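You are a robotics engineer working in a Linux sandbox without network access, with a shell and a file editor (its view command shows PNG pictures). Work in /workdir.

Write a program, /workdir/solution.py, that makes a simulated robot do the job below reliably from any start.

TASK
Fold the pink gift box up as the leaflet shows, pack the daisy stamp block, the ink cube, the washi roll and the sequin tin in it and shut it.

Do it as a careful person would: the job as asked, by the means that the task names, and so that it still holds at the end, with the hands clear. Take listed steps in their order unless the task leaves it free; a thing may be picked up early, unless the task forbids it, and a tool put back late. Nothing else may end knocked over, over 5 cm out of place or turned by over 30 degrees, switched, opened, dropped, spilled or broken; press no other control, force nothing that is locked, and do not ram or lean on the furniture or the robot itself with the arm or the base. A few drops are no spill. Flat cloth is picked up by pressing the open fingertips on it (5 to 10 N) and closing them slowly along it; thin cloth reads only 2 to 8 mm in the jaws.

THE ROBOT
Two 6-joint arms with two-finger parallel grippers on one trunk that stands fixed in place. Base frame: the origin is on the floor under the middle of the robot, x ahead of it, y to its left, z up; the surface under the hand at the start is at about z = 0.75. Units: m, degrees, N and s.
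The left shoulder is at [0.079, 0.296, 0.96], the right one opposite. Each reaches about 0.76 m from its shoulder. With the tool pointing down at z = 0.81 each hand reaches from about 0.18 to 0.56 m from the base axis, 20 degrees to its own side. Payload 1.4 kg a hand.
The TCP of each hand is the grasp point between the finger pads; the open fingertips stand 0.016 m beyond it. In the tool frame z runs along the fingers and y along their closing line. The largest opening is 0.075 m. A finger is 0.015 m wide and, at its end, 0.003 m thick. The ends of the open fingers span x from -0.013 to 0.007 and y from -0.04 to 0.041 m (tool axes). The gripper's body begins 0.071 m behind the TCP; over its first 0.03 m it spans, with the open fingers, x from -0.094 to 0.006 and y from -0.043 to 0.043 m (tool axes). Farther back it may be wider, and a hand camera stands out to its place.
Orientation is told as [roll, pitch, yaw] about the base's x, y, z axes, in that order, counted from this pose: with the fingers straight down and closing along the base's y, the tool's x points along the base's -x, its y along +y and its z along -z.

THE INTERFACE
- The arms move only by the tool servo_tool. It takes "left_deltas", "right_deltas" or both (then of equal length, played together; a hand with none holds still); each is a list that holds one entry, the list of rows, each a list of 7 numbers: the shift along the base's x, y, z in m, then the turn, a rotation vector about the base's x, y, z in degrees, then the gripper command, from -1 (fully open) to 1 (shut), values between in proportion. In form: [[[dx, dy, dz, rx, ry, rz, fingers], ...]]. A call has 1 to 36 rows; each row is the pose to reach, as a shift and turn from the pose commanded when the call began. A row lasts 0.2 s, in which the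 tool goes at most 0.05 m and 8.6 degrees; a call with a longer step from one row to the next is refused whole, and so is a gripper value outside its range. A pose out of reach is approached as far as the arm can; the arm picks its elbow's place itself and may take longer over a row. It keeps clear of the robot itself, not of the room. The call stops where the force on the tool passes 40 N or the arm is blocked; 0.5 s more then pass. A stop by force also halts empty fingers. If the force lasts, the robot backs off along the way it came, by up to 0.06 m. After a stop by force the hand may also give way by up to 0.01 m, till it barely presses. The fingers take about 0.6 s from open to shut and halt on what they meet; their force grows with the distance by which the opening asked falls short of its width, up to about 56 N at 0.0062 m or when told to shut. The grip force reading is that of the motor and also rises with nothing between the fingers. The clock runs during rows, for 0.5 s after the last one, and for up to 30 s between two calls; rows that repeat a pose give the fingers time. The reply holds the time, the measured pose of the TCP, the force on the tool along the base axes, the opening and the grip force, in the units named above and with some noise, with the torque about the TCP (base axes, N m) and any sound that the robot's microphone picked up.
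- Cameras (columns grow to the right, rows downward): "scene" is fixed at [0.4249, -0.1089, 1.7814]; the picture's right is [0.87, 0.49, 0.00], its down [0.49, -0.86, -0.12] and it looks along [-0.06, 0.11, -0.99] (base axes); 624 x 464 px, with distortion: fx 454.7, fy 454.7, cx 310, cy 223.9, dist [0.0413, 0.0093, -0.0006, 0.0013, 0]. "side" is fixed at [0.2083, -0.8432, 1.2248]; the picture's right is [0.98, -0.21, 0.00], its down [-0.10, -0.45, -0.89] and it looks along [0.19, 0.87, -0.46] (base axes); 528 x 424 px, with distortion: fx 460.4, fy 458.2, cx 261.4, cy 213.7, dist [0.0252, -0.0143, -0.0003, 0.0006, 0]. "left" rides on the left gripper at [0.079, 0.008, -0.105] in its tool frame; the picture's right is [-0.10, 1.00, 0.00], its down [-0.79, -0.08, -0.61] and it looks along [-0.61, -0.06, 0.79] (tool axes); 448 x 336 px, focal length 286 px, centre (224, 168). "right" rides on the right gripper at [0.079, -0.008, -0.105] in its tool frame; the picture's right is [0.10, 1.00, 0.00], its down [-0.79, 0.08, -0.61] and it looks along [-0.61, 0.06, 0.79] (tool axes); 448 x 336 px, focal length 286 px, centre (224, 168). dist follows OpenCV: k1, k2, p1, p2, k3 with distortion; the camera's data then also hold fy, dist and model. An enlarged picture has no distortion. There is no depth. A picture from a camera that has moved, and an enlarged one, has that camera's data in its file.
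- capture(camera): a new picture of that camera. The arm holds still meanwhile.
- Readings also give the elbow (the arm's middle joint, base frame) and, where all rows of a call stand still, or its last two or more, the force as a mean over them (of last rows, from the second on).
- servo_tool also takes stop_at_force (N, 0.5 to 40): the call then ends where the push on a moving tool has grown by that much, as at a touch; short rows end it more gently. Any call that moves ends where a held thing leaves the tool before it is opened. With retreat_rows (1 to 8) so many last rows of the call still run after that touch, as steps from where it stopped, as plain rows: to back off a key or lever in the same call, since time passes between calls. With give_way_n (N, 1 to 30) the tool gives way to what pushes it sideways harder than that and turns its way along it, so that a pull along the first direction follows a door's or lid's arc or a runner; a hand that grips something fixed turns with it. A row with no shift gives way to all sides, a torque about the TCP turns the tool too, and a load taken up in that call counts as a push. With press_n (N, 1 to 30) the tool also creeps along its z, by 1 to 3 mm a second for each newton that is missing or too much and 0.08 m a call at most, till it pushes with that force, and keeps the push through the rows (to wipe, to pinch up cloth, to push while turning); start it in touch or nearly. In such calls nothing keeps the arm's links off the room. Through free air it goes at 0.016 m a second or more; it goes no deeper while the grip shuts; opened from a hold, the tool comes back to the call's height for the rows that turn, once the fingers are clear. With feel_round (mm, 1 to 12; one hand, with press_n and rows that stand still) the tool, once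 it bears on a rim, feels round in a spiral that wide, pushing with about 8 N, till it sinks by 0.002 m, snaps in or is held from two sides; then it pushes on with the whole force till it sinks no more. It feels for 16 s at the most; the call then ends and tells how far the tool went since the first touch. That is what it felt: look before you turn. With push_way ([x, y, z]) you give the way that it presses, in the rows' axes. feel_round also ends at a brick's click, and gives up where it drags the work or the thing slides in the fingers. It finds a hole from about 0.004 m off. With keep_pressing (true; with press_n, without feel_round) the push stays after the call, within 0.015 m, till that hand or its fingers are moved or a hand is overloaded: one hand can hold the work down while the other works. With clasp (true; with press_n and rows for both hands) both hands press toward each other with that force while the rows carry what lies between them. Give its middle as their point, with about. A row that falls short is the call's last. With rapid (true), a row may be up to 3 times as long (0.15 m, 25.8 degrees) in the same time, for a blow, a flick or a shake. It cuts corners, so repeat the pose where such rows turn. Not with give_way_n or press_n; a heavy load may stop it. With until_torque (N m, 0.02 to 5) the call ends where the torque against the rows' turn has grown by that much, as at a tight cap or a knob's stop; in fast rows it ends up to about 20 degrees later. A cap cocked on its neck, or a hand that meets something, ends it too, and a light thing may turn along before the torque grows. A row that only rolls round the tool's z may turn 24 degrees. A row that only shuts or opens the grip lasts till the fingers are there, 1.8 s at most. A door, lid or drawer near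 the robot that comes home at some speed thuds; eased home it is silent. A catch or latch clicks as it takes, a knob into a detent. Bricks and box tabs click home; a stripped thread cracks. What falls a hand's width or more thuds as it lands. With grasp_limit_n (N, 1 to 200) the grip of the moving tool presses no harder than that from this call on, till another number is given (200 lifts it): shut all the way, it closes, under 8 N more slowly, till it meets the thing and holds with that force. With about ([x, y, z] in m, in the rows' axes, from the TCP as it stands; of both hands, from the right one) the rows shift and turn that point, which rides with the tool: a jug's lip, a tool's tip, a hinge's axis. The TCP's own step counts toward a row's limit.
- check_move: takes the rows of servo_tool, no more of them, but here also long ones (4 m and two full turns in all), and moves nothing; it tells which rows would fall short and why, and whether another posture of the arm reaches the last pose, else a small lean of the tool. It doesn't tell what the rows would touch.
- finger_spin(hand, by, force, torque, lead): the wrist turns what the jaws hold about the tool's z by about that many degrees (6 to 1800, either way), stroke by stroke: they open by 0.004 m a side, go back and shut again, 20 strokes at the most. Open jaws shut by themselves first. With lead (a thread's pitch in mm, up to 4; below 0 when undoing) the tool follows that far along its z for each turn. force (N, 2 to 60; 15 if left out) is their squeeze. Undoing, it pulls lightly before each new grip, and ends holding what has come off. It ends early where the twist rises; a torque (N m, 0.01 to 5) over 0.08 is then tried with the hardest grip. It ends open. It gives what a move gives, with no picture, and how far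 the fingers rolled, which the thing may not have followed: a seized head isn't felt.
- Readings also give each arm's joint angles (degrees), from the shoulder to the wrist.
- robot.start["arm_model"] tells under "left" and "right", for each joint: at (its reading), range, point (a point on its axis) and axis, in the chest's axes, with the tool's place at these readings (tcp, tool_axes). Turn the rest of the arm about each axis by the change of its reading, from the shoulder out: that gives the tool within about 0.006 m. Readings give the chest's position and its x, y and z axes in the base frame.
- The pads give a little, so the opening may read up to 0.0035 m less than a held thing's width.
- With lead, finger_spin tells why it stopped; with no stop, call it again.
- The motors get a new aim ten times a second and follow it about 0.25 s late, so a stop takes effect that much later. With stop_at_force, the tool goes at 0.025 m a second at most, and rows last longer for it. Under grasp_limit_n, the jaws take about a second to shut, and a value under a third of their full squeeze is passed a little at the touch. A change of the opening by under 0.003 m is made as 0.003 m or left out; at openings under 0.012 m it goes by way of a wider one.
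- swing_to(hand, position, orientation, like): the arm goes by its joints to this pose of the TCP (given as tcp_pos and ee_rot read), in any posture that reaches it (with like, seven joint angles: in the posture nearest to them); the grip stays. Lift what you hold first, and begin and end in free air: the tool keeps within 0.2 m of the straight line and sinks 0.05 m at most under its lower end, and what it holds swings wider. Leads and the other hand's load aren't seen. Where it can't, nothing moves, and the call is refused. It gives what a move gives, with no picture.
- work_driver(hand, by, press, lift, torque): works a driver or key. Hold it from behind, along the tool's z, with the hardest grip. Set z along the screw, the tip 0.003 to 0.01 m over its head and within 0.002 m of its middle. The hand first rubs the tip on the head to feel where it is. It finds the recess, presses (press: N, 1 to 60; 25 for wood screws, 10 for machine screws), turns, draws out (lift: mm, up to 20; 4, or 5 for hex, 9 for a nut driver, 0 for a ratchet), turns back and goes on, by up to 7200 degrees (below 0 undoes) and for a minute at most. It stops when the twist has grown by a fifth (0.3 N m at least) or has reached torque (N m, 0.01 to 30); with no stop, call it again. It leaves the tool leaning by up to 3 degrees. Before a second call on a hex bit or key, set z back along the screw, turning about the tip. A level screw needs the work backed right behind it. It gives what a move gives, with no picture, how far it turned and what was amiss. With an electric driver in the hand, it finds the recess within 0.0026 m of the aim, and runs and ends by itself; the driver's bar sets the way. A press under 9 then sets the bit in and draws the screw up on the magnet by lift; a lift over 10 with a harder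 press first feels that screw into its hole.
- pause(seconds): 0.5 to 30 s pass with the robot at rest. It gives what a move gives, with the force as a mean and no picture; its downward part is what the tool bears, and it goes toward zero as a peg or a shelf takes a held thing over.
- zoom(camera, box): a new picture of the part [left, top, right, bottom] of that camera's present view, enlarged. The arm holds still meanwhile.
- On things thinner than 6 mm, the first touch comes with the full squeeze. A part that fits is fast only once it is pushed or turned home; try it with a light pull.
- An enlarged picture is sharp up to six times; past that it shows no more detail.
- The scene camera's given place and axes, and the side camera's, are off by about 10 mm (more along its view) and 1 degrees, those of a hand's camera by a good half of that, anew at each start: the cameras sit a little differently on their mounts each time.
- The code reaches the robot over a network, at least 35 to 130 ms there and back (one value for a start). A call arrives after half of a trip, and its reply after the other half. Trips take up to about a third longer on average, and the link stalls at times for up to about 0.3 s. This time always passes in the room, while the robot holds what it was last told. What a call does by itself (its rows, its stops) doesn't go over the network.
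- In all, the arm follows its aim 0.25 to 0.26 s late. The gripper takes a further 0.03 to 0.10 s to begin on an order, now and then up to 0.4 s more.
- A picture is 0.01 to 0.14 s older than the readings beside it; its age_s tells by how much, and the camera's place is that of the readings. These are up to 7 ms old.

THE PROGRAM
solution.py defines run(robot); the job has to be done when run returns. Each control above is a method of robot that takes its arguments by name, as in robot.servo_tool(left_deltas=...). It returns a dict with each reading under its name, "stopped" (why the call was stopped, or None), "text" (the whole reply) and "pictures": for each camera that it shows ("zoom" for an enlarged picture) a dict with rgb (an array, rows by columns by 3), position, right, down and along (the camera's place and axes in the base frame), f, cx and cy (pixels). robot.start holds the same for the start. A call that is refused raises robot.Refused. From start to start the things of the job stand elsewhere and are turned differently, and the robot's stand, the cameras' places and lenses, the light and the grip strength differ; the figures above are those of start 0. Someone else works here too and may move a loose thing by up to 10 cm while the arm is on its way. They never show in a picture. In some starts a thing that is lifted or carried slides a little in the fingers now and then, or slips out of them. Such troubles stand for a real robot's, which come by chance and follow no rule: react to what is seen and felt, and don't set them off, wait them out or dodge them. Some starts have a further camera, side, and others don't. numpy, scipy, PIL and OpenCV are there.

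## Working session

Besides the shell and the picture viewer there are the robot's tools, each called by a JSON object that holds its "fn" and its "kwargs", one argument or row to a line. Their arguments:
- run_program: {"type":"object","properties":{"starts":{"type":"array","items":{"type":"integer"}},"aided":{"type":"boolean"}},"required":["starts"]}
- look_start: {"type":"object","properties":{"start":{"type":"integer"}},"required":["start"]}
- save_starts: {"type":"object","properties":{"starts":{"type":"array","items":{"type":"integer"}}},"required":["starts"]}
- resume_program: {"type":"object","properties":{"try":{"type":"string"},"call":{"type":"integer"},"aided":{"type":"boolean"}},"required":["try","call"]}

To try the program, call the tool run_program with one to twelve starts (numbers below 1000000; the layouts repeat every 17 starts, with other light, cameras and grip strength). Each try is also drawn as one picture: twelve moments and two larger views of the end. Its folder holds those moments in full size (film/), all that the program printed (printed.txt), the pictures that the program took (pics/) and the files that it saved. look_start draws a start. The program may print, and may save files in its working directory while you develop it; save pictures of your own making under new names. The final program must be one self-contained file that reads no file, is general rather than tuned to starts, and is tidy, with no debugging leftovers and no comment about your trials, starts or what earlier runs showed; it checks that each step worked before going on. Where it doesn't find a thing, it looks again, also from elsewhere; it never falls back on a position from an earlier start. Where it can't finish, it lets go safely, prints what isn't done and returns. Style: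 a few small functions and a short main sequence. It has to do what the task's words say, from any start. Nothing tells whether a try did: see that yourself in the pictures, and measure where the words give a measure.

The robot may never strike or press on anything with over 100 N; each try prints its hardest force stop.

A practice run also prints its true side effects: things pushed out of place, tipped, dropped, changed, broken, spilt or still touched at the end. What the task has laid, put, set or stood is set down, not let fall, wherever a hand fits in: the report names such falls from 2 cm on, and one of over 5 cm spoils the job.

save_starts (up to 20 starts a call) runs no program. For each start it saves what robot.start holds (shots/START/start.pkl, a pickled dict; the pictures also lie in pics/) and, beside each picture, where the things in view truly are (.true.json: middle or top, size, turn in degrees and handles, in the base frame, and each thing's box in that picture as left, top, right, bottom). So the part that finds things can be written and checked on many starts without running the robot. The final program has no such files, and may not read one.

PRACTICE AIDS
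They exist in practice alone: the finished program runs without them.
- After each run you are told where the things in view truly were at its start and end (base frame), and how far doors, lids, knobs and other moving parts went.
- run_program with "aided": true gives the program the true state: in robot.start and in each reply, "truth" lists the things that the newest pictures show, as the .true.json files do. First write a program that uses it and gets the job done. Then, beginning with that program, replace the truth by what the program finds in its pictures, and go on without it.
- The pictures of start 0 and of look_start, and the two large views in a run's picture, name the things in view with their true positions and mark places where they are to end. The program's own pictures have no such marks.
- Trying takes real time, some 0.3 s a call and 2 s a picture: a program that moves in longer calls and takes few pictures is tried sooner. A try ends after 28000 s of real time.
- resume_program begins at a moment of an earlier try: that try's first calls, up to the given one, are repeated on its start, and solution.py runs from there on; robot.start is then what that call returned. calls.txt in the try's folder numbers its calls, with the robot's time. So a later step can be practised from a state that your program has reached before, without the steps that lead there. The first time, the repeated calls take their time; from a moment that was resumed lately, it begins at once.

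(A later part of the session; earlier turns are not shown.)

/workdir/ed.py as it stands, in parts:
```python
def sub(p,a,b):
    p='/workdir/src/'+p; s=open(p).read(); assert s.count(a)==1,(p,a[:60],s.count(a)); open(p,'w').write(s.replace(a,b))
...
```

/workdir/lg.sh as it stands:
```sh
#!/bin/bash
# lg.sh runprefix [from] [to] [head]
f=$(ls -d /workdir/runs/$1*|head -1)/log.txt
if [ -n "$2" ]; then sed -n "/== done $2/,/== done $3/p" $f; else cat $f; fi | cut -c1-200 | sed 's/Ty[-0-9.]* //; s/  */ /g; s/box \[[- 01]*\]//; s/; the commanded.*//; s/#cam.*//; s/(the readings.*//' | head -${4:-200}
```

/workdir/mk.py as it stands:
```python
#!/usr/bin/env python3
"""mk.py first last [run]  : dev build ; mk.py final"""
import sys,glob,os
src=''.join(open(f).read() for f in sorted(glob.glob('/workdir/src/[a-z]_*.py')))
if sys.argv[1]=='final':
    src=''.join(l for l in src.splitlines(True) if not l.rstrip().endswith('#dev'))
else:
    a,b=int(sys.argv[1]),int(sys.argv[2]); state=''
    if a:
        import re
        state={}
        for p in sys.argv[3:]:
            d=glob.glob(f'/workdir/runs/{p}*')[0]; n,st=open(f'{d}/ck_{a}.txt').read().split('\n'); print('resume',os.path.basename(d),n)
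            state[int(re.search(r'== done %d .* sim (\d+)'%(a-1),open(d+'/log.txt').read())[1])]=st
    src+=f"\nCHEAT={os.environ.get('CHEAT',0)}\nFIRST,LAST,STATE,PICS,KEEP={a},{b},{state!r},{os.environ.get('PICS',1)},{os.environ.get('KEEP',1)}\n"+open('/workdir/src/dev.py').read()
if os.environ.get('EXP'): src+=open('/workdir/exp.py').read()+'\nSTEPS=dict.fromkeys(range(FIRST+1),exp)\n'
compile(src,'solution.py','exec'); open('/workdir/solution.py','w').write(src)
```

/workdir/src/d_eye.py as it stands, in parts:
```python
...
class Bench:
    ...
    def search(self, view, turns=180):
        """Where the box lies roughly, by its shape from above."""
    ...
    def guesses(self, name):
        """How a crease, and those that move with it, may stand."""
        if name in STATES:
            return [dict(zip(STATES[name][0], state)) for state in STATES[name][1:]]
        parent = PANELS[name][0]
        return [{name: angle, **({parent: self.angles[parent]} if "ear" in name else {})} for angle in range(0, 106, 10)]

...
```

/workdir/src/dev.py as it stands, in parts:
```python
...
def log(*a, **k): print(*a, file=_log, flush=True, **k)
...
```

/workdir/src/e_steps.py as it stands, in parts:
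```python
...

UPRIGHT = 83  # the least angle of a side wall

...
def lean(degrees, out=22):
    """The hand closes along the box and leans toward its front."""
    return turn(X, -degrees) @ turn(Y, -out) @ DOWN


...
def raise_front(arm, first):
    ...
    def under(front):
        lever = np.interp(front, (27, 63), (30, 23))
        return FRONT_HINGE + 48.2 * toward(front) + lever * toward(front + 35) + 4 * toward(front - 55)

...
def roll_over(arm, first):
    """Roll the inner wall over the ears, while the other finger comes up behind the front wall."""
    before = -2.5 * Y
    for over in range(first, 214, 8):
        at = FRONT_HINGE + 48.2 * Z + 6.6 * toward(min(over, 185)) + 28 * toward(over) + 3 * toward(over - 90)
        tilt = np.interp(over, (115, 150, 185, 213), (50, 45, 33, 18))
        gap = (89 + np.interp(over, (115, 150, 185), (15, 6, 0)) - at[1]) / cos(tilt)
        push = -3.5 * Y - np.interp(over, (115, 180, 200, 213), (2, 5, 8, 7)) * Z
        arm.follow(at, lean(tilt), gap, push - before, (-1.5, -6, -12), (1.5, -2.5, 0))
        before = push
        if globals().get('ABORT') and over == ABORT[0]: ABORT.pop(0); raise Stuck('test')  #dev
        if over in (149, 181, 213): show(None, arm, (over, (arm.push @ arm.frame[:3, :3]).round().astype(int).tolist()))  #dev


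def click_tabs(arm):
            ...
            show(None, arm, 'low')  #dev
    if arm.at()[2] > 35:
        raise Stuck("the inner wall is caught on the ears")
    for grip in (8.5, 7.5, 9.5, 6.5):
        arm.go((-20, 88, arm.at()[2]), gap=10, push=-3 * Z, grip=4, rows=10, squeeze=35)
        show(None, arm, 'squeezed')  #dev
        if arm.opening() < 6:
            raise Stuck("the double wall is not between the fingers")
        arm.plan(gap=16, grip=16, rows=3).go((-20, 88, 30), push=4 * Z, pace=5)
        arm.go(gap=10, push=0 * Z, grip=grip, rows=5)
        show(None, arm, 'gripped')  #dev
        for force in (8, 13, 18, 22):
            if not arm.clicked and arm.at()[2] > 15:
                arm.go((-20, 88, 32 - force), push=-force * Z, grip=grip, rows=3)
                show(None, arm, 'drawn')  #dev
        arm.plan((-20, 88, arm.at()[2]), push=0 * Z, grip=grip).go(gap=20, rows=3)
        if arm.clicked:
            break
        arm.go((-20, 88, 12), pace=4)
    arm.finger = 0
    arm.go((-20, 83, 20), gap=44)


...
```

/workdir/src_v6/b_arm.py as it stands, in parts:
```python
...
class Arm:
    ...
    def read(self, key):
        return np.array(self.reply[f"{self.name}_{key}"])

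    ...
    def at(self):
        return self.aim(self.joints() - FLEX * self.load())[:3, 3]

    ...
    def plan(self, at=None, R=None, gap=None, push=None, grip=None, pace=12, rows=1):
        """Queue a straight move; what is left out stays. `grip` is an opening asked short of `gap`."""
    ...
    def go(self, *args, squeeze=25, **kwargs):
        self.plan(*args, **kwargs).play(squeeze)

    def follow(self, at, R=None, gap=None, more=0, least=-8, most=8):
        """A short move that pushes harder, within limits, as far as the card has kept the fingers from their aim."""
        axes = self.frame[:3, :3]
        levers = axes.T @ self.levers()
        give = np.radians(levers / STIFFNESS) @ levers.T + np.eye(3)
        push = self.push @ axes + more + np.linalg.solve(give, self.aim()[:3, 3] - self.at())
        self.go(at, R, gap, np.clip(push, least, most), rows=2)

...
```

```bash
cd /workdir; ./lg.sh 109 | grep -v "^TEXT.*left the tool" | cut -c1-150
```

```text
goal 418 -235 -11
 look#1 [ 421. -241.] -10.6 sc 296 off [ 0 -1 1 0 0] 
hold l [ 11 116 6] e [-1 -3 -3] F [ 4 -1 29] o59/0  fs:82 nfe:-4 ns:84
 look#2 [ 422. -241.] -10.5 sc 246 off [0 0 1 0 0] 
ear [ 15. 17. -79.] r [-128 -131 15] e [ 1 0 -1] F [-1 1 1] o12/0  nbe:-4
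unbacked r [-69 -55 14] e [ 2 1 -1] F [ 1 -1 -1] o49/0  nbe:142 ns:82
swept r [-75 -54 15] e [-4 2 0] F [-2 -1 1] o31/1  nbe:149 ns:87
eased r [-34 -54 16] e [-5 2 1] F [-2 1 0] o72/0  nbe:89
left r [-29 -79 74] e [ 2 0 -2] F [ 0 1 -1] o74/0  ns:85
 look#3 [ 421. -241.] -10.6 sc 300 off [0 0 1 0 0] nbe 88(88.6) ns 83(84.8) 
goal 418 -235 -11
ear [ 16. 16. -89.] r [ 127 -131 14] e [ 0 0 -2] F [ 0 -1 -1] o12/0  
unbacked r [ 69 -53 16] e [-3 2 0] F [-3 -1 0] o48/0  fbe:140 fs:78
swept r [ 73 -53 15] e [ 2 2 -1] F [ 3 -1 -1] o28/0  fbe:147 fs:85
eased r [ 31 -54 16] e [2 2 0] F [ 2 0 -1] o71/0  fbe:87
left r [ 35 -78 76] e [ 0 1 -1] F [ 0 0 -1] o75/0  fs:83
 look#4 [ 422. -240.] -10.4 sc 207 off [ 0 -1 1 0 0] fbe 87(87.1) fs 84(?) 
goal 418 -235 -11
hold r [ 14 -118 3] e [-1 0 -3] F [-1 1 28] o60/0  
 look#5 [ 421. -241.] -10.5 sc 189 off [ 1 -1 0 0 0] 
ear [-14. 18. 74.] l [-130 131 16] e [1 0 0] F [ 0 0 -1] o12/0  
unbacked l [-67 54 18] e [ 4 -1 3] F [-2 2 1] o50/0  nfe:138 ns:82
swept l [-73 57 15] e [-2 2 0] F [-3 2 0] o30/1  nfe:150 ns:90
eased l [-33 56 13] e [-3 0 -1] F [-4 3 1] o71/0  nfe:90 ns:85
left l [-28 80 73] e [ 1 1 -3] F [ 0 0 -1] o75/0  
 look#6 [ 421. -240.] -10.4 sc 327 off [ 1 -1 0 0 0] nfe 86(89.5) ns 85(?) 
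WRONG near front ear
goal 418 -235 -11
ear [-38. -9. 76.] l [145 135 12] e [-1 4 -4] F [-1 0 -1] o12/0  
unbacked l [68 54 9] e [-3 -2 -1] F [-4 3 1] o58/1  ffe:131 fs:72
swept l [79 50 18] e [ 8 -6 8] F [ 4 -2 0] o41/1  ffe:152 fs:77
eased l [33 56 11] e [3 1 0] F [ 4 -2 -1] o75/0  ffe:90 fs:87
left l [ 2 78 60] e [-1 -1 -3] F [ 3 -3 -1] o75/0  fs:83
 look#7 [ 421. -241.] -10.3 sc 270 off [ 0 -1 0 0 0] ffe 91(89.8) fs 84(82.8) 
== done 2 fold_ears call 292 sim 679 real 450
clamp 0 r [ 14 -25 1] e [ 2 -2 4] F [ 2 -2 25] o66/12 box [0 3 1 0 0] 
begun r [ 13 -23 2] e [1 0 5] F [-2 1 22] o66/14 box [0 3 1 0 0] inner:4 top:4
roll r [ 5 -25 2] e [-7 -2 6] F [-2 0 26] o53/1 box [0 3 1 0 0] ffe:84 inner:15 top:42
 look#8 [ 421. -238.] -10.3 sc 461 off [0 0 1 0 0] top 15(15.3) 
hold r [-23 -38 5] e [-3 2 1] F [ 0 -1 29] o3/0  top:15
under l [-18 183 -1] e [ 2 18 -9] F [-4 7 3] o0/33  inner:-1
0 l [-14 165 22] e [6 3 7] F [ 0 4 -1] o0/33  front:7 inner:9 top:34
45 l [-21 127 66] e [-1 -2 5] F [ 0 2 -2] o0/32  front:50 inner:6 top:30
90 l [-21 76 72] e [-1 -1 1] F [-3 3 3] o50/0  ffe:91 front:89 top:28
(149, [0, -3, -4]) l [-21 62 64] e [-1 4 -6] F [-2 5 6] o53/1  ffe:100 front:92 inner:10 nfe:106 top:46
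(181, [0, -4, -5]) l [-19 52 57] e [1 0 5] F [-2 8 7] o47/0  ffe:104 inner:15 nfe:111 top:60
(213, [1, -6, -12]) l [-16 51 48] e [ 4 -3 12] F [-4 9 14] o37/4  ffe:101 fs:85 inner:56 nfe:103 top:48
upright l [-13 84 35] e [ 7 -4 11] F [-1 4 5] o30/2  ffe:93 fs:86 front:91 inner:73 nfe:93 ns:86 top:62
low l [-19 84 9] e [ 1 -4 -14] F [-1 3 14] o30/2  ffe:89 fs:88 front:88 inner:81 nfe:89 ns:88 top:73
squeezed l [-19 87 8] e [ 1 -1 -1] F [ 3 -2 8] o9/36  front:90 inner:111 top:69
gripped l [-20 87 17] e [ 0 -1 -13] F [ 3 -3 0] o9/7  
drawn l [-20 86 8] e [ 0 -2 -16] F [ 0 0 10] o9/9  
squeezed l [-19 87 7] e [ 1 -1 0] F [ 2 -2 8] o9/36  
gripped l [-20 88 18] e [ 0 0 -12] F [ 3 -4 1] o9/32  inner:114 top:66
drawn l [-20 86 18] e [ 0 -2 -6] F [-3 2 14] o9/31  
drawn l [-20 85 18] e [ 0 -3 -1] F [-4 3 21] o9/32  
drawn l [-21 86 12] e [-1 -2 -2] F [-4 3 28] o9/32  
squeezed l [-20 87 7] e [ 0 -1 1] F [ 2 -3 7] o9/34  
gripped l [-21 88 16] e [ -1 0 -14] F [ 3 -3 0] o9/3  
drawn l [-22 86 7] e [ -2 -2 -17] F [-3 4 12] o9/3  
squeezed l [-21 87 8] e [-1 -1 0] F [ 1 -2 6] o9/36  
gripped l [-21 88 16] e [ -1 0 -14] F [ 2 -2 0] o9/33  inner:115 top:65
drawn l [-21 86 15] e [-1 -2 -9] F [-3 2 14] o9/33  
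drawn l [-21 85 16] e [-1 -3 -3] F [-4 3 22] o9/33  
drawn l [-22 86 10] e [-2 -2 -4] F [-3 3 28] o9/33  
 elsewhere? [ 6.6 86.2 0. 0. 0. -0. ]
 look#9 [ 431. -144.] -11.6 sc 286 off [0 0 0 0 0] front 47(?) top 53(?) inner 51(?) 
hold r [-25 -38 3] e [-4 3 -1] F [-1 -1 30] o4/0  back:5 fbe:86 ffe:82 fs:82 front:49 inner:68 nbe:88 nfe:83 ns:84 top:33
again l [-20 95 30] e [ 0 7 -7] F [ 1 3 -1] o37/2  ffe:94 fs:81 front:82 inner:64 nfe:88 ns:83 top:36
(149, [0, -5, -3]) l [-23 58 63] e [-3 -1 -7] F [ 1 3 -1] o53/1  ffe:90 front:81
(181, [1, -4, -1]) l [-27 54 46] e [-7 3 -6] F [-6 6 2] o45/2  ffe:98 fs:82 front:88 inner:65 nfe:90
(213, [2, -6, -2]) l [-24 57 33] e [-4 2 -3] F [-5 8 3] o35/4  ffe:93 fs:84 front:91 inner:84 nfe:93 ns:84 top:40
upright l [-20 89 16] e [ 0 1 -8] F [-2 3 4] o29/2  ffe:90 fs:86 front:89 inner:101 nfe:90 ns:86 top:53
low l [-23 89 4] e [-3 1 0] F [-1 2 20] o28/0  top:54
squeezed l [-23 90 4] e [-3 2 0] F [1 0 7] o9/34  fs:88 front:90 inner:117 ns:88 top:62
gripped l [-23 90 22] e [-3 2 -8] F [ 3 -1 1] o9/8  
drawn l [-22 89 19] e [-2 1 -5] F [-1 1 11] o9/10  
drawn l [-22 89 4] e [ -2 1 -15] F [ 0 0 14] o9/9  inner:115 top:64
squeezed l [-22 90 3] e [-2 2 -2] F [ 0 0 11] o9/34  
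gripped l [-23 90 21] e [-3 2 -9] F [ 2 -1 -1] o9/31  inner:118 top:62
drawn l [-23 88 21] e [-3 0 -3] F [-1 2 14] o9/31  
drawn l [-22 88 21] e [-2 0 2] F [-2 2 21] o9/30  
drawn l [-24 88 17] e [-4 0 3] F [-4 3 27] o9/30  
drawn l [-25 89 16] e [-5 1 6] F [-2 2 32] o9/31  
squeezed l [-21 90 9] e [-1 2 0] F [0 0 4] o9/35  inner:117 top:63
gripped l [-23 91 23] e [-3 3 -7] F [ 3 -2 -1] o9/3  top:62
drawn l [-26 90 7] e [ -6 2 -17] F [ 0 -1 6] o9/3  inner:115 top:64
squeezed l [-25 90 8] e [-5 2 -1] F [ 2 -2 5] o9/35  
gripped l [-24 91 26] e [-4 3 -4] F [ 1 -2 0] o8/34  inner:119 top:61
drawn l [-24 89 25] e [-4 1 1] F [ 0 -1 16] o8/34  
drawn l [-24 89 25] e [-4 1 6] F [-2 0 22] o8/34  
drawn l [-26 90 22] e [-6 2 8] F [-3 1 28] o8/34  
drawn l [-26 89 20] e [-6 1 10] F [-3 2 33] o8/34  
 elsewhere? [ 9.4 59.8 0. 0. 0. -0. ]
 look#10 [438. -82.] -11.9 sc 288 off [-1 0 5 1 3] front 44(?) top 56(?) inner 43(?) 
hold r [-24 -37 5] e [-4 3 -1] F [ 1 0 30] o3/0 box [-1 0 5 1 3] back:8 ffe:83 fs:83 front:48 inner:71 nfe:83 ns:85 top:22
again l [-18 92 35] e [ 2 4 -3] F [-1 3 -3] o37/2 box [-1 0 5 1 3] ffe:90 front:80 nfe:90 ns:84 top:31
(149, [0, -4, -3]) l [-24 56 62] e [-4 -2 -8] F [1 2 1] o53/1 box [-1 0 5 1 3] front:73 inner:73
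(181, [1, -3, -1]) l [-27 58 41] e [ -7 6 -11] F [-7 5 2] o47/8 box [-1 0 5 1 3] front:52 inner:84 nfe:87 ns:85 top:18
(213, [1, -6, 0]) l [-25 58 31] e [-5 3 -6] F [-7 9 3] o45/24 box [0 0 5 0 3] front:66 inner:100 top:3
upright l [-19 88 23] e [ 1 0 -1] F [-4 3 6] o45/22 box [0 0 5 0 3] ffe:92 front:76 inner:102 top:9
low l [-19 86 9] e [ 1 -2 -2] F [-2 2 15] o41/21 box [0 0 5 0 3] ffe:89 front:80 inner:113 nfe:89 ns:89 top:12
squeezed l [-18 79 9] e [ 2 -9 0] F [ 2 -2 6] o40/28 box [0 0 5 0 3] inner:118 top:6
gripped l [-19 79 10] e [ 1 -9 -20] F [ 5 -5 -6] o40/28 box [0 0 5 0 3] 
squeezed l [-18 79 9] e [ 2 -9 0] F [ 1 -2 5] o40/30 box [0 0 5 0 3] inner:120 top:4
gripped l [-19 80 10] e [ 1 -8 -20] F [ 5 -5 -7] o39/26 box [0 0 5 0 3] 
squeezed l [-18 79 9] e [ 2 -9 0] F [ 1 -1 6] o39/31 box [0 1 5 0 3] 
gripped l [-19 80 10] e [ 1 -8 -20] F [ 4 -4 -7] o39/25 box [0 1 5 0 3] 
squeezed l [-19 79 9] e [ 1 -9 0] F [ 0 -1 4] o39/31 box [0 1 5 0 3] inner:120
gripped l [-19 80 10] e [ 1 -8 -20] F [ 3 -3 -8] o39/26 box [0 1 5 0 3] 
 look#11 [439. -82.] -12.5 sc 295 off [-1 1 5 0 3] front 47(?) top 58(?) inner 39(?) 
hold r [-24 -36 5] e [-4 3 -1] F [ 1 0 29] o3/0 box [-1 1 5 0 3] front:52 inner:72 ns:85 top:18
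again l [-18 92 35] e [ 2 4 -2] F [ 1 3 -2] o37/2 box [-1 1 5 0 3] front:81 top:25
(149, [0, -5, -3]) l [-23 56 64] e [-3 -2 -6] F [1 3 0] o52/1 box [-1 1 5 0 3] front:76 inner:74
(181, [1, -3, -1]) l [-28 54 47] e [-8 2 -5] F [-3 5 2] o46/2 box [-1 1 5 0 3] front:78 inner:89 ns:87 top:30
(213, [1, -3, 0]) l [-24 57 30] e [-4 2 -6] F [-4 5 1] o36/2 box [-1 1 5 0 3] front:86 inner:100 ns:88 top:38
upright l [-18 88 17] e [ 2 0 -7] F [-2 2 2] o30/2 box [-1 1 5 0 3] front:88 inner:108 top:42
low l [-19 88 9] e [1 0 3] F [-1 2 19] o30/1 box [-1 1 5 0 3] 
squeezed l [-19 90 11] e [1 2 2] F [ 1 -1 6] o9/32 box [-1 1 5 0 3] ffe:90 front:91 inner:122 nfe:90 top:57
gripped l [-19 90 27] e [ 1 2 -3] F [ 3 -2 0] o9/20 box [-1 1 5 0 3] 
drawn l [-18 89 26] e [2 1 2] F [-1 0 14] o9/19 box [-1 1 5 0 3] top:58
drawn l [-18 89 24] e [2 1 5] F [-2 1 20] o9/19 box [-1 1 5 0 3] inner:120 top:60
drawn l [-18 89 14] e [2 1 0] F [-1 0 23] o9/22 box [-1 1 5 0 3] 
squeezed l [-19 91 11] e [1 3 1] F [ 3 -2 4] o9/35 box [-1 1 5 0 3] back:10 inner:121 top:58
gripped l [-20 90 26] e [ 0 2 -4] F [ 3 -3 0] o9/21 box [-1 1 5 0 3] 
drawn l [-19 89 25] e [1 1 1] F [-3 0 12] o9/20 box [-1 1 5 0 3] 
drawn l [-19 89 24] e [1 1 5] F [-3 1 20] o9/20 box [-1 1 5 0 3] inner:120 top:60
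drawn l [-19 90 16] e [1 2 2] F [-1 1 24] o9/22 box [-1 1 5 0 3] 
drawn l [-20 91 8] e [ 0 3 -2] F [-1 -1 27] o9/21 box [-1 1 5 0 3] inner:119 top:61
squeezed l [-18 91 11] e [2 3 0] F [ 2 -2 5] o9/37 box [0 1 5 0 3] inner:121 top:59
gripped l [-20 90 24] e [ 0 2 -6] F [ 3 -1 0] o10/8 box [-1 1 5 0 3] top:58
drawn l [-19 89 23] e [ 1 1 -1] F [ 0 -1 11] o10/8 box [-1 1 5 0 3] 
drawn l [-24 89 9] e [ -4 1 -10] F [-2 1 18] o10/9 box [-1 1 5 0 3] inner:119 top:60
squeezed l [-23 92 10] e [-3 4 0] F [ 0 -2 7] o9/38 box [0 1 5 0 3] inner:121 top:59
gripped l [-24 91 24] e [-4 3 -6] F [ 3 -3 1] o9/23 box [0 1 5 0 3] top:58
drawn l [-24 91 22] e [-4 3 -2] F [-2 0 15] o9/22 box [0 1 5 0 3] top:59
drawn l [-23 90 22] e [-3 2 3] F [-3 1 22] o9/22 box [0 1 5 0 3] inner:120
drawn l [-25 91 12] e [-5 3 -2] F [-2 1 27] o9/25 box [ 0 1 5 -1 3] top:60
 elsewhere? [13.3 62. 0. 0. 0. 0. ]
 look#12 [445. -21.] -11.2 sc 89 off [ 2 2 16 -1 10] front 89(?) top 82(?) inner 97(?) 
== done 3 fold_front call 582 sim 1256 real 1029
```

```bash
cd /workdir && python3 - <<'E'
import glob,re
for d in sorted(glob.glob('runs/096_*')+glob.glob('runs/106_*')+glob.glob('runs/108_*')):
    st={}; out=[]; on=False
    for l in open(d+'/log.txt'):
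        for k,v in re.findall(r' (\w+):(-?\d+)',l): st[k]=int(v)
        if l.startswith('== done 2'): on=True
        if on and l.startswith(('0 l','45 l','90 l','(149','(181')):
            p=re.search(r'l \[([-\d ]+)\]',l)[1].split(); F=re.search(r'F \[([-\d ]+)\]',l)[1].split()
            if l[0]=='(': out.append('%s F%s,%s f%d t%d e%d s%d'%(','.join(re.search(r'\[(.*?)\]',l)[1].split(', ')[1:]),F[1],F[2],st['front'],st['top'],max(st['ffe'],st['nfe']),min(st['fs'],st['ns'])))
            else: out.append('(%s,%s)f%d'%(p[1],p[2],st.get('front',0)))
            if l.startswith('(181'): break
    print(d[5:].replace('_start',':'),' | '.join(out))
E
```

```text
096:19 (168,17)f2 | (126,67)f47 | (69,81)f88 | -3,-5 F4,6 f91 t51 e94 s85 | -3,-5 F3,6 f91 t77 e98 s87
096:20 
096:23 (163,18)f3 | (127,67)f44 | (70,81)f86 | -3,-4 F4,5 f91 t52 e95 s84 | -2,-5 F5,7 f91 t81 e98 s88
096:24 (161,19)f4 | (125,72)f45 | (69,79)f86 | -2,-5 F3,4 f91 t55 e96 s84 | -2,-5 F3,4 f91 t89 e94 s89
096:26 (161,20)f5 | (127,66)f44 | (71,81)f84 | -2,-6 F2,6 f91 t53 e95 s84 | -2,-6 F4,7 f91 t83 e98 s88
096:27 (171,15)f0 | (127,68)f45 | (70,81)f88 | -3,-5 F4,5 f91 t51 e97 s82 | -3,-6 F4,7 f91 t82 e99 s88
096:28 (163,19)f3 | (127,71)f44 | (70,80)f87 | -2,-5 F3,5 f91 t56 e98 s82 | -4,-8 F8,11 f91 t66 e99 s85
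096:29 (177,8)f0 | (127,64)f45 | (71,81)f88 | -2,-5 F2,6 f91 t47 e93 s85 | -2,-5 F2,5 f91 t78 e97 s87
096:30 (161,22)f5 | (128,64)f43 | (70,84)f85 | -2,-5 F3,5 f91 t52 e94 s85 | -2,-5 F6,6 f91 t79 e97 s88
096:31 (171,14)f0 | (126,65)f44 | (69,85)f86 | -3,-6 F2,7 f91 t52 e95 s85 | -3,-8 F5,12 f91 t82 e98 s88
096:32 (168,16)f2 | (126,70)f46 | (69,82)f88 | -3,-5 F3,6 f91 t56 e94 s86 | -3,-5 F4,7 f91 t79 e98 s88
096:33 (166,17)f1 | (127,66)f43 | (70,82)f86 | -3,-5 F3,6 f91 t55 e96 s83 | -2,-6 F2,6 f91 t89 e96 s89
106:17 (162,18)f4 | (127,67)f46 | (70,82)f88 | -3,-5 F3,6 f91 t49 e95 s84 | -3,-5 F4,6 f91 t72 e98 s86
106:18 (168,16)f0 | (128,65)f44 | (69,83)f87 | -3,-6 F3,6 f91 t54 e100 s83 | -4,-8 F6,11 f91 t64 e100 s85
106:19 (169,16)f0 | (126,66)f46 | (70,81)f87 | -3,-5 F3,5 f91 t49 e96 s84 | -3,-7 F4,9 f91 t64 e98 s84
106:20 (161,24)f8 | (126,63)f49 | (74,86)f71 | -4,-10 F5,15 f91 t22 e92 s84 | -6,-12 F9,21 f93 t34 e126 s82
106:21 (160,19)f6 | (127,70)f44 | (70,80)f82 | -3,-5 F3,5 f91 t53 e96 s84 | -3,-7 F5,9 f91 t64 e98 s84
106:22 (170,15)f0 | (127,65)f46 | (70,81)f89 | -3,-5 F4,6 f91 t50 e96 s83 | -3,-6 F3,7 f91 t81 e98 s88
106:25 (174,8)f0 | (128,65)f44 | (69,81)f88 | -2,-5 F2,4 f91 t47 e96 s82 | -2,-6 F4,6 f91 t75 e99 s86
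106:27 (162,20)f4 | (127,64)f44 | (68,85)f84 | -2,-6 F2,6 f90 t56 e90 s87 | -2,-5 F2,5 f90 t92 e90 s89
106:31 (164,18)f1 | (127,67)f40 | (66,84)f85 | -2,-5 F4,7 f91 t53 e98 s82 | -4,-10 F8,13 f91 t59 e98 s84
106:32 (172,12)f0 | (126,67)f45 | (68,80)f89 | -2,-5 F3,6 f91 t53 e97 s82 | -3,-7 F6,10 f91 t71 e99 s85
106:37 (176,15)f0 | (126,65)f49 | (69,80)f88 | -3,-4 F3,4 f91 t46 e96 s83 | -3,-5 F2,6 f91 t75 e98 s87
106:42 (160,19)f5 | (128,67)f44 | (69,83)f84 | -2,-5 F1,5 f90 t18 e91 s83 | -2,-4 F3,5 f90 t22 e91 s83
108:27 (164,16)f2 | (125,65)f46 | (73,74)f91 | -4,-5 F6,6 f91 t53 e96 s85 | -5,-6 F6,8 f91 t69 e100 s86
108:34 (162,18)f4 | (125,67)f46 | (72,76)f88 | -3,-5 F3,6 f91 t52 e94 s85 | -4,-6 F4,7 f91 t81 e97 s88
108:35 (175,10)f0 | (128,64)f45 | (75,72)f90 | -5,-5 F7,6 f92 t54 e108 s83 | -6,-6 F9,9 f92 t65 e110 s83
108:36 (169,15)f0 | (125,65)f46 | (74,74)f90 | -3,-5 F5,6 f91 t53 e97 s84 | -5,-6 F7,8 f91 t72 e98 s86
108:37 (160,23)f8 | (126,64)f48 | (73,77)f86 | -3,-4 F4,5 f92 t46 e107 s73 | -3,-5 F7,7 f94 t62 e131 s80
108:38 (163,19)f4 | (127,65)f42 | (76,76)f70 | -3,-4 F3,4 f72 t81 e87 s73 | -3,-4 F5,5 f74 t93 e90 s70
108:39 (166,16)f2 | (127,63)f44 | (72,79)f87 | -2,-5 F3,6 f91 t50 e95 s84 | -2,-6 F4,8 f91 t79 e98 s88
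108:40 (169,15)f0 | (128,62)f44 | (73,77)f89 | -3,-5 F5,6 f91 t52 e94 s86 | -3,-6 F4,6 f91 t82 e97 s88
108:41 (179,8)f0 | (125,63)f47 | (75,74)f91 | -5,-5 F6,6 f91 t58 e99 s85 | -3,-5 F6,7 f91 t69 e99 s85
108:42 (176,9)f0 | (126,64)f46 | (74,72)f90 | -4,-4 F6,6 f90 t54 e93 s86 | -3,-4 F5,5 f90 t74 e97 s86
108:43 (163,20)f3 | (126,65)f43 | (74,75)f85 | -3,-5 F3,5 f91 t50 e94 s85 | -4,-7 F6,8 f91 t76 e98 s86
108:45 (165,20)f4 | (127,63)f43 | (75,75)f86 | -3,-5 F5,6 f92 t45 e107 s73 | -5,-7 F9,10 f93 t66 e128 s82
```

```bash
cd /workdir && python3 - <<'E'
exec(open('/workdir/ed.py').read())
f='e_steps.py'
sub(f,'lever = np.interp(front, (27, 63), (30, 23))','lever = np.interp(front, (27, 63), (30, 27))')
sub(f,'''        arm.follow(at, lean(tilt), gap, push - before, (-1.5, -6, -12), (1.5, -2.5, 0))
''','''        inward = -3 if over < 190 else -6  # too hard a push wedges the front wall between the sides
        arm.follow(at, lean(tilt), gap, push - before, (-1.5, inward, -12), (1.5, -2.5, -2))
''')
sub(f,'''        arm.plan(gap=16, grip=16, rows=3).go((-20, 88, 30), push=4 * Z, pace=5)
''','''        arm.plan(gap=16, grip=16, rows=3).go((-20, 88, 30), push=4 * Z, pace=5)
        if arm.at()[2] < 25:
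            arm.go(push=7 * Z)
''')
sub(f,'''    arm.go((-20, 83, 20), gap=44)
''','''    arm.plan((-20, 83, 20), gap=75).go((-20, 83, 75))
''')
E
PICS=0 ./mk.py 3 3 109_start37
```

```text
resume 109_start37 292
```

{"fn": "resume_program", "kwargs": {
  "try": "109_start37",
  "call": 292,
  "aided": true
}}

```text
start 37: the program ran to its end; ended at 881 s after 111 calls; force stops 0; side effects: none; picture: runs/110_start37/film.png
truly, at the start (base frame, m): pink gift box middle [0.552, -0.21, 0.751], turned 159.0 degrees; daisy stamp block middle [0.492, 0.154, 0.768], turned -45.0 degrees; pink gift box inside top [0.551, -0.212, 0.753], turned 159.0 degrees; ink cube middle [0.544, 0.093, 0.768], turned -55.0 degrees; washi roll middle [0.424, 0.095, 0.768], turned 131.0 degrees; sequin tin middle [0.476, 0.034, 0.767], turned -39.0 degrees; pink gift box right side middle [0.439, -0.167, 0.751], turned to 0.0 degrees (shut 90.0, open 0.0); pink gift box right back ear middle [0.4, -0.27, 0.751], turned to 0.0 degrees (shut 90.0, open 0.0); order board middle [0.484, 0.094, 0.754], turned -49.0 degrees; pink gift box right front ear middle [0.479, -0.062, 0.751], turned to -0.0 degrees (shut 90.0, open 0.0); pink gift box right lid wing middle [0.37, -0.375, 0.751], turned to 0.0 degrees (shut 90.0, open 0.0); pink gift box back wall middle [0.512, -0.313, 0.751], turned to -0.0 degrees (shut 90.0, open 0.0); pink gift box front wall middle [0.591, -0.106, 0.751], turned to -0.0 degrees (shut 90.0, open 0.0); pink gift box lid middle [0.475, -0.412, 0.751], turned to 0.0 degrees (shut 90.0, open 0.0); pink gift box wall top middle [0.601, -0.081, 0.751], turned to -0.0 degrees (shut 90.0, open 0.0); pink gift box inner wall middle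 [0.611, -0.056, 0.751], turned to 0.0 degrees (shut 90.0, open 0.0)
truly, at the end (base frame, m): pink gift box middle [0.406, -0.232, 0.751], turned 169.0 degrees; daisy stamp block middle [0.492, 0.154, 0.768], turned -45.0 degrees; pink gift box inside top [0.405, -0.234, 0.753], turned 169.0 degrees; ink cube middle [0.544, 0.093, 0.768], turned -55.0 degrees; washi roll middle [0.424, 0.095, 0.768], turned 131.0 degrees; sequin tin middle [0.476, 0.034, 0.767], turned -39.0 degrees; pink gift box right lid wing middle [0.255, -0.426, 0.752], turned to -0.0 degrees (shut 90.0, open 0.0); pink gift box lid flap middle [0.345, -0.543, 0.752], turned to 0.0 degrees (shut 90.0, open 0.0); pink gift box lid middle [0.364, -0.444, 0.752], turned to -0.2 degrees (shut 90.0, open 0.0); pink gift box right back ear middle [0.321, -0.301, 0.776], turned to 88.5 degrees (shut 90.0, open 0.0); pink gift box back wall middle [0.384, -0.341, 0.752], turned to 0.2 degrees (shut 90.0, open 0.0); pink gift box left lid wing middle [0.472, -0.469, 0.752], turned to 0.1 degrees (shut 90.0, open 0.0); pink gift box left back ear middle [0.458, -0.329, 0.776], turned to 87.0 degrees (shut 90.0, open 0.0); pink gift box right side middle [0.31, -0.213, 0.776], turned to 88.7 degrees (shut 90.0, open 0.0); pink gift box left side middle [0.501, -0.251, 0.776], turned to 88.7 degrees (shut 90.0, open 0.0); pink gift box wall top middle [0.422, -0.15, 0.8], turned to 79.5 degrees (shut 90.0, open 0.0)
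truly, parts that move: pink gift box right side turns from 90 (shut) to 0 (open) degrees: 0 at the start, 0 to 89.8 on the way, 88.7 at the end; pink gift box right back ear turns from 90 (shut) to 0 (open) degrees: 0 at the start, -3.8 to 149 on the way, 88.5 at the end; pink gift box right front ear turns from 90 (shut) to 0 (open) degrees: -0 at the start, -3.9 to 150.2 on the way, 89.7 at the end; pink gift box right lid wing turns from 90 (shut) to 0 (open) degrees: 0 at the start, 0 to 0 on the way, -0 at the end; pink gift box back wall turns from 90 (shut) to 0 (open) degrees: -0 at the start, -0.3 to 0.2 on the way, 0.2 at the end; pink gift box front wall turns from 90 (shut) to 0 (open) degrees: -0 at the start, -0.1 to 91.5 on the way, 89.5 at the end; pink gift box lid turns from 90 (shut) to 0 (open) degrees: 0 at the start, -0.2 to 0.2 on the way, -0.2 at the end; pink gift box wall top turns from 90 (shut) to 0 (open) degrees: -0 at the start, -0 to 90.2 on the way, 79.5 at the end
```

```bash
cd /workdir; ./lg.sh 110 | grep -v "^TEXT.*left the tool" | cut -c1-130 | head -40
```

```text
clamp 0 r [ 16 -26 1] e [ 2 -2 4] F [ 1 0 26] o67/12 box [0 3 1 0 0] fbe:87 ffe:90 fs:83 nbe:88 nfe:89 ns:85
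begun r [ 15 -25 1] e [ 1 -1 5] F [-1 -1 22] o67/14 box [0 3 1 0 0] inner:4 top:4
roll r [ 5 -29 -2] e [-8 -5 2] F [ 0 -1 28] o52/0 box [0 3 1 0 0] ffe:84 inner:-1 top:16
 look#1 [ 421. -239.] -10.4 sc 393 off [0 0 1 0 0] top 15(15.9) 
hold r [-24 -36 5] e [-3 3 1] F [ 0 -2 30] o3/0  
under l [-18 183 -2] e [ 2 19 -9] F [-4 6 2] o0/15  top:15
0 l [-14 163 23] e [6 1 8] F [-1 4 -1] o0/14  front:8 inner:9 top:36
45 l [-26 125 64] e [-6 -4 1] F [-1 3 -2] o0/16  front:51 inner:6 top:31
90 l [-19 71 78] e [ 1 -3 4] F [-2 2 3] o50/0  ffe:90 front:88 top:30
(149, [-1, -3, -4]) l [-19 58 67] e [ 1 -1 -3] F [-1 4 4] o53/1  ffe:97 front:91 inner:11 nfe:102 top:47
(181, [-1, -3, -5]) l [-18 52 56] e [2 0 4] F [-1 7 8] o47/0  ffe:99 inner:24 nfe:103 top:57
(213, [-1, -3, -5]) l [-35 53 12] e [-15 -2 -24] F [0 2 1] o35/3  ffe:90 fs:89 front:88 inner:61 nfe:90 ns:89 top:88
upright l [-32 86 8] e [-12 -2 -16] F [-4 4 4] o30/6  inner:66 top:90
squeezed l [-30 88 8] e [-10 0 1] F [ 1 -2 8] o9/32  front:90 inner:110 top:70
gripped l [-22 88 28] e [-2 0 -2] F [-2 -1 -1] o9/43  fs:88 inner:112 ns:88 top:68
drawn l [-22 87 27] e [-2 -1 3] F [-1 -1 16] o9/43  
drawn l [-23 87 26] e [-3 -1 7] F [-1 -1 23] o9/43  
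drawn l [-23 87 24] e [-3 -1 10] F [-4 2 26] o9/43  
drawn l [-23 87 21] e [-3 -1 11] F [-2 0 32] o9/43  
squeezed l [-19 88 15] e [1 0 1] F [ 1 -3 4] o9/32  
gripped l [-22 88 29] e [-2 0 -1] F [ 1 -3 -1] o9/30  
drawn l [-22 87 28] e [-2 -1 4] F [-1 -1 16] o9/31  
drawn l [-22 86 28] e [-2 -2 9] F [-6 4 21] o9/31  
drawn l [-22 86 27] e [-2 -2 13] F [-2 0 28] o9/31  inner:110 top:70
drawn l [-23 87 22] e [-3 -1 12] F [-3 1 30] o9/31  inner:105 top:76
squeezed l [-22 88 8] e [-2 0 1] F [ 1 -3 4] o9/36  inner:102 top:78
gripped l [-17 88 34] e [3 0 4] F [ 2 -1 1] o10/2  inner:101
drawn l [-23 87 8] e [ -3 -1 -16] F [ 0 -2 10] o10/2  top:80
squeezed l [-19 88 12] e [1 0 0] F [ 3 -3 5] o9/32  
gripped l [-16 88 40] e [ 4 0 10] F [ 3 -3 3] o9/33  top:78
drawn l [-16 87 39] e [ 4 -1 15] F [-1 -1 18] o9/33  
drawn l [-16 86 39] e [ 4 -2 20] F [-3 1 23] o9/34  
drawn l [-18 87 33] e [ 2 -1 19] F [-2 2 28] o9/32  
TEXT ['heard: click, click']
drawn l [-17 86 33] e [ 3 -2 23] F [-3 1 34] o9/33  inner:100 top:80
 look#2 [ 422. -239.] -10.6 sc 552 off [-1 0 0 0 0] front 88(?) top 82(79.5) inner 97(?) 
== done 3 fold_front call 403 sim 881 real 359
```

```bash
cd /workdir && grep -c click runs/108_start36/log.txt; grep -B1 -A1 click runs/108_start36/log.txt | cut -c1-100; python3 - <<'E'
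import glob,re
for d in sorted(glob.glob('runs/106_*')+glob.glob('runs/108_*')):
    st={}; out=[]; last=''
    for l in open(d+'/log.txt'):
        for k,v in re.findall(r' (\w+):(-?\d+)',l): st[k]=int(v)
        if l.startswith('== done 1'): break
        if l.startswith('over'): last='o%s>%d'%(l.split()[1],max(st.get('fs',0),st.get('ns',0)))
        m=re.search(r'look#.* ([fn])s (-?\d+)\((.*?)\)',l)
        if m and int(m[2])>50: out.append('%s %s%s(%s)'%(last,m[1],m[2],m[3][:2])); last=''
    print(d[5:].replace('_start',':'),' '.join(out))
E
```

```text
1
  look#42 [ 397. -159.] -3.0 sc 405 off [-1  1  0 -1  0] back 32(32.9) #cam 
TEXT ['heard: click, click']
hold l [ 3 72 56] e [ 0 -6  5] F [-2  0 18] Ty0.0 o42/9 box [-1  1  0 -1  0] inner:97 top:82
106:17  f63(63) o155>140 f85(84)  n74(74) o155>143 n86(86)  f85(84)
106:18  f70(70) o155>140 f84(84)  n63(62) o155>140 n84(83)  f84(84)
106:19  f69(69) o155>140 f84(84)  n60(60) o155>139 n84(83)  f84(83)
106:20  f66(65) o155>142 f87(86)  n73(74) o155>143 n85(86)  f87(86)
106:21  f65(65) o155>141 f85(84)  n73(73) o155>142 n85(85)  f85(84)
106:22  f65(65) o155>141 f85(84)  n75(74) o155>143 n86(86)  f84(84)
106:25  f64(64) o155>140 f84(84)  n75(74) o155>143 n86(86)  f84(83)
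106:27  f72(71)  f76(?) o161>144 f81(86) o167>148 f106(89)  n52(51)  n74(73) o155>143 n82(86) o161>147 n88(89)  f89(88)
106:31  f56(55)  f83(83)  n56(55)  n74(73) o155>143 n86(86)  f83(82)
106:32  f84(83)  n73(72) o155>142 n85(85)  f84(83)
106:37  f84(82)  n75(75) o155>142 n82(85) o161>147 n84(88)  f83(82)
106:42  f68(69) o155>140 f85(84)  n75(74) o155>144 n88(88)  f84(83)
108:27  f70(69) o155>142 f86(85)  n73(73) o155>142 n84(85)  f86(85)
108:34  f68(68) o155>141 f85(84)  n75(74) o155>144 n86(86)  f85(84)
108:35  f68(68) o155>140 f84(84)  n74(73) o155>143 n86(86)  f83(83)
108:36  f68(68) o155>141 f84(85)  n75(74) o155>144 n86(86)  f83(84)
108:37  f84(82)  n62(62) o155>141 n83(84)  f83(82)
108:38  f73(71) o155>143 f87(86)  n73(74) o155>142 n85(85)  f87(86)
108:39  f62(62) o155>140 f84(83)  n74(73) o155>143 n86(86)  f83(83)
108:40  f70(70) o155>141 f85(85)  n51(50)  n76(75) o155>144 n86(86)  f83(84)
108:41  f81(81) o155>142 f86(85)  n74(75) o155>142 n85(85)  f86(85)
108:42  f81(81) o155>142 f86(85)  n74(73) o155>144 n86(86)  f85(85)
108:43  f69(68) o155>142 f86(85)  n76(74) o155>143 n87(86)  f85(85)
108:45  f62(62) o155>138 f83(82)  n74(73) o155>143 n86(86)  f83(82)
```

```bash
cd /workdir && python3 - <<'E'
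exec(open('/workdir/ed.py').read())
f='e_steps.py'
sub(f,'UPRIGHT = 83','UPRIGHT = 84')
s=open('/workdir/src/e_steps.py').read(); assert s.count(', 155, ')==3; open('/workdir/src/e_steps.py','w').write(s.replace(', 155, ',', 164, '))
sub('d_eye.py','range(0, 106, 10)','range(0, 91, 10)')
E
PICS=0 ./mk.py 0 7 && time python3 - < dry17.py 2>&1 | tail -20 | cut -c1-200; PICS=0 ./mk.py 0 7
```

```text
0 sweep_ear:far front ear ik 1
1 sweep_ear:far front ear ik 1
2 sweep_ear:far front ear ik 1
3 edge 350 [(450, -265, -21), (455, -255, -11), (400, -220, -11), (400, -220, -11), (400, -220, -11), (425, -150, 0), (450, -150, 0), (410, -150, 0)] stroke:far side ik 10; stroke:near side ik 4; lay_
4 sweep_ear:far front ear ik 1; raise_front: things 1
5 sweep_ear:far front ear ik 1
6 stroke:far side ik 0; sweep_ear:far front ear ik 1
7 sweep_ear:far front ear ik 1
8 edge 150 [(353, -228, -1), (388, -250, -11), (388, -250, -11), (377, -255, -11), (377, -255, -11), (345, -230, -11), (345, -230, -11), (363, -150, 0), (379, -150, 0)] sweep_ear:far front ear leaflet
9 sweep_ear:far front ear ik 1
10 sweep_ear:far front ear ik 1
11 
12 sweep_ear:far front ear ik 1
13 sweep_ear:far front ear ik 1
14 sweep_ear:far front ear ik 1
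15 stroke:far side ik 4; sweep_ear:far front ear ik 1
16 sweep_ear:far front ear ik 1
real	3m7.903s
user	5m39.092s
sys	0m4.171s
```

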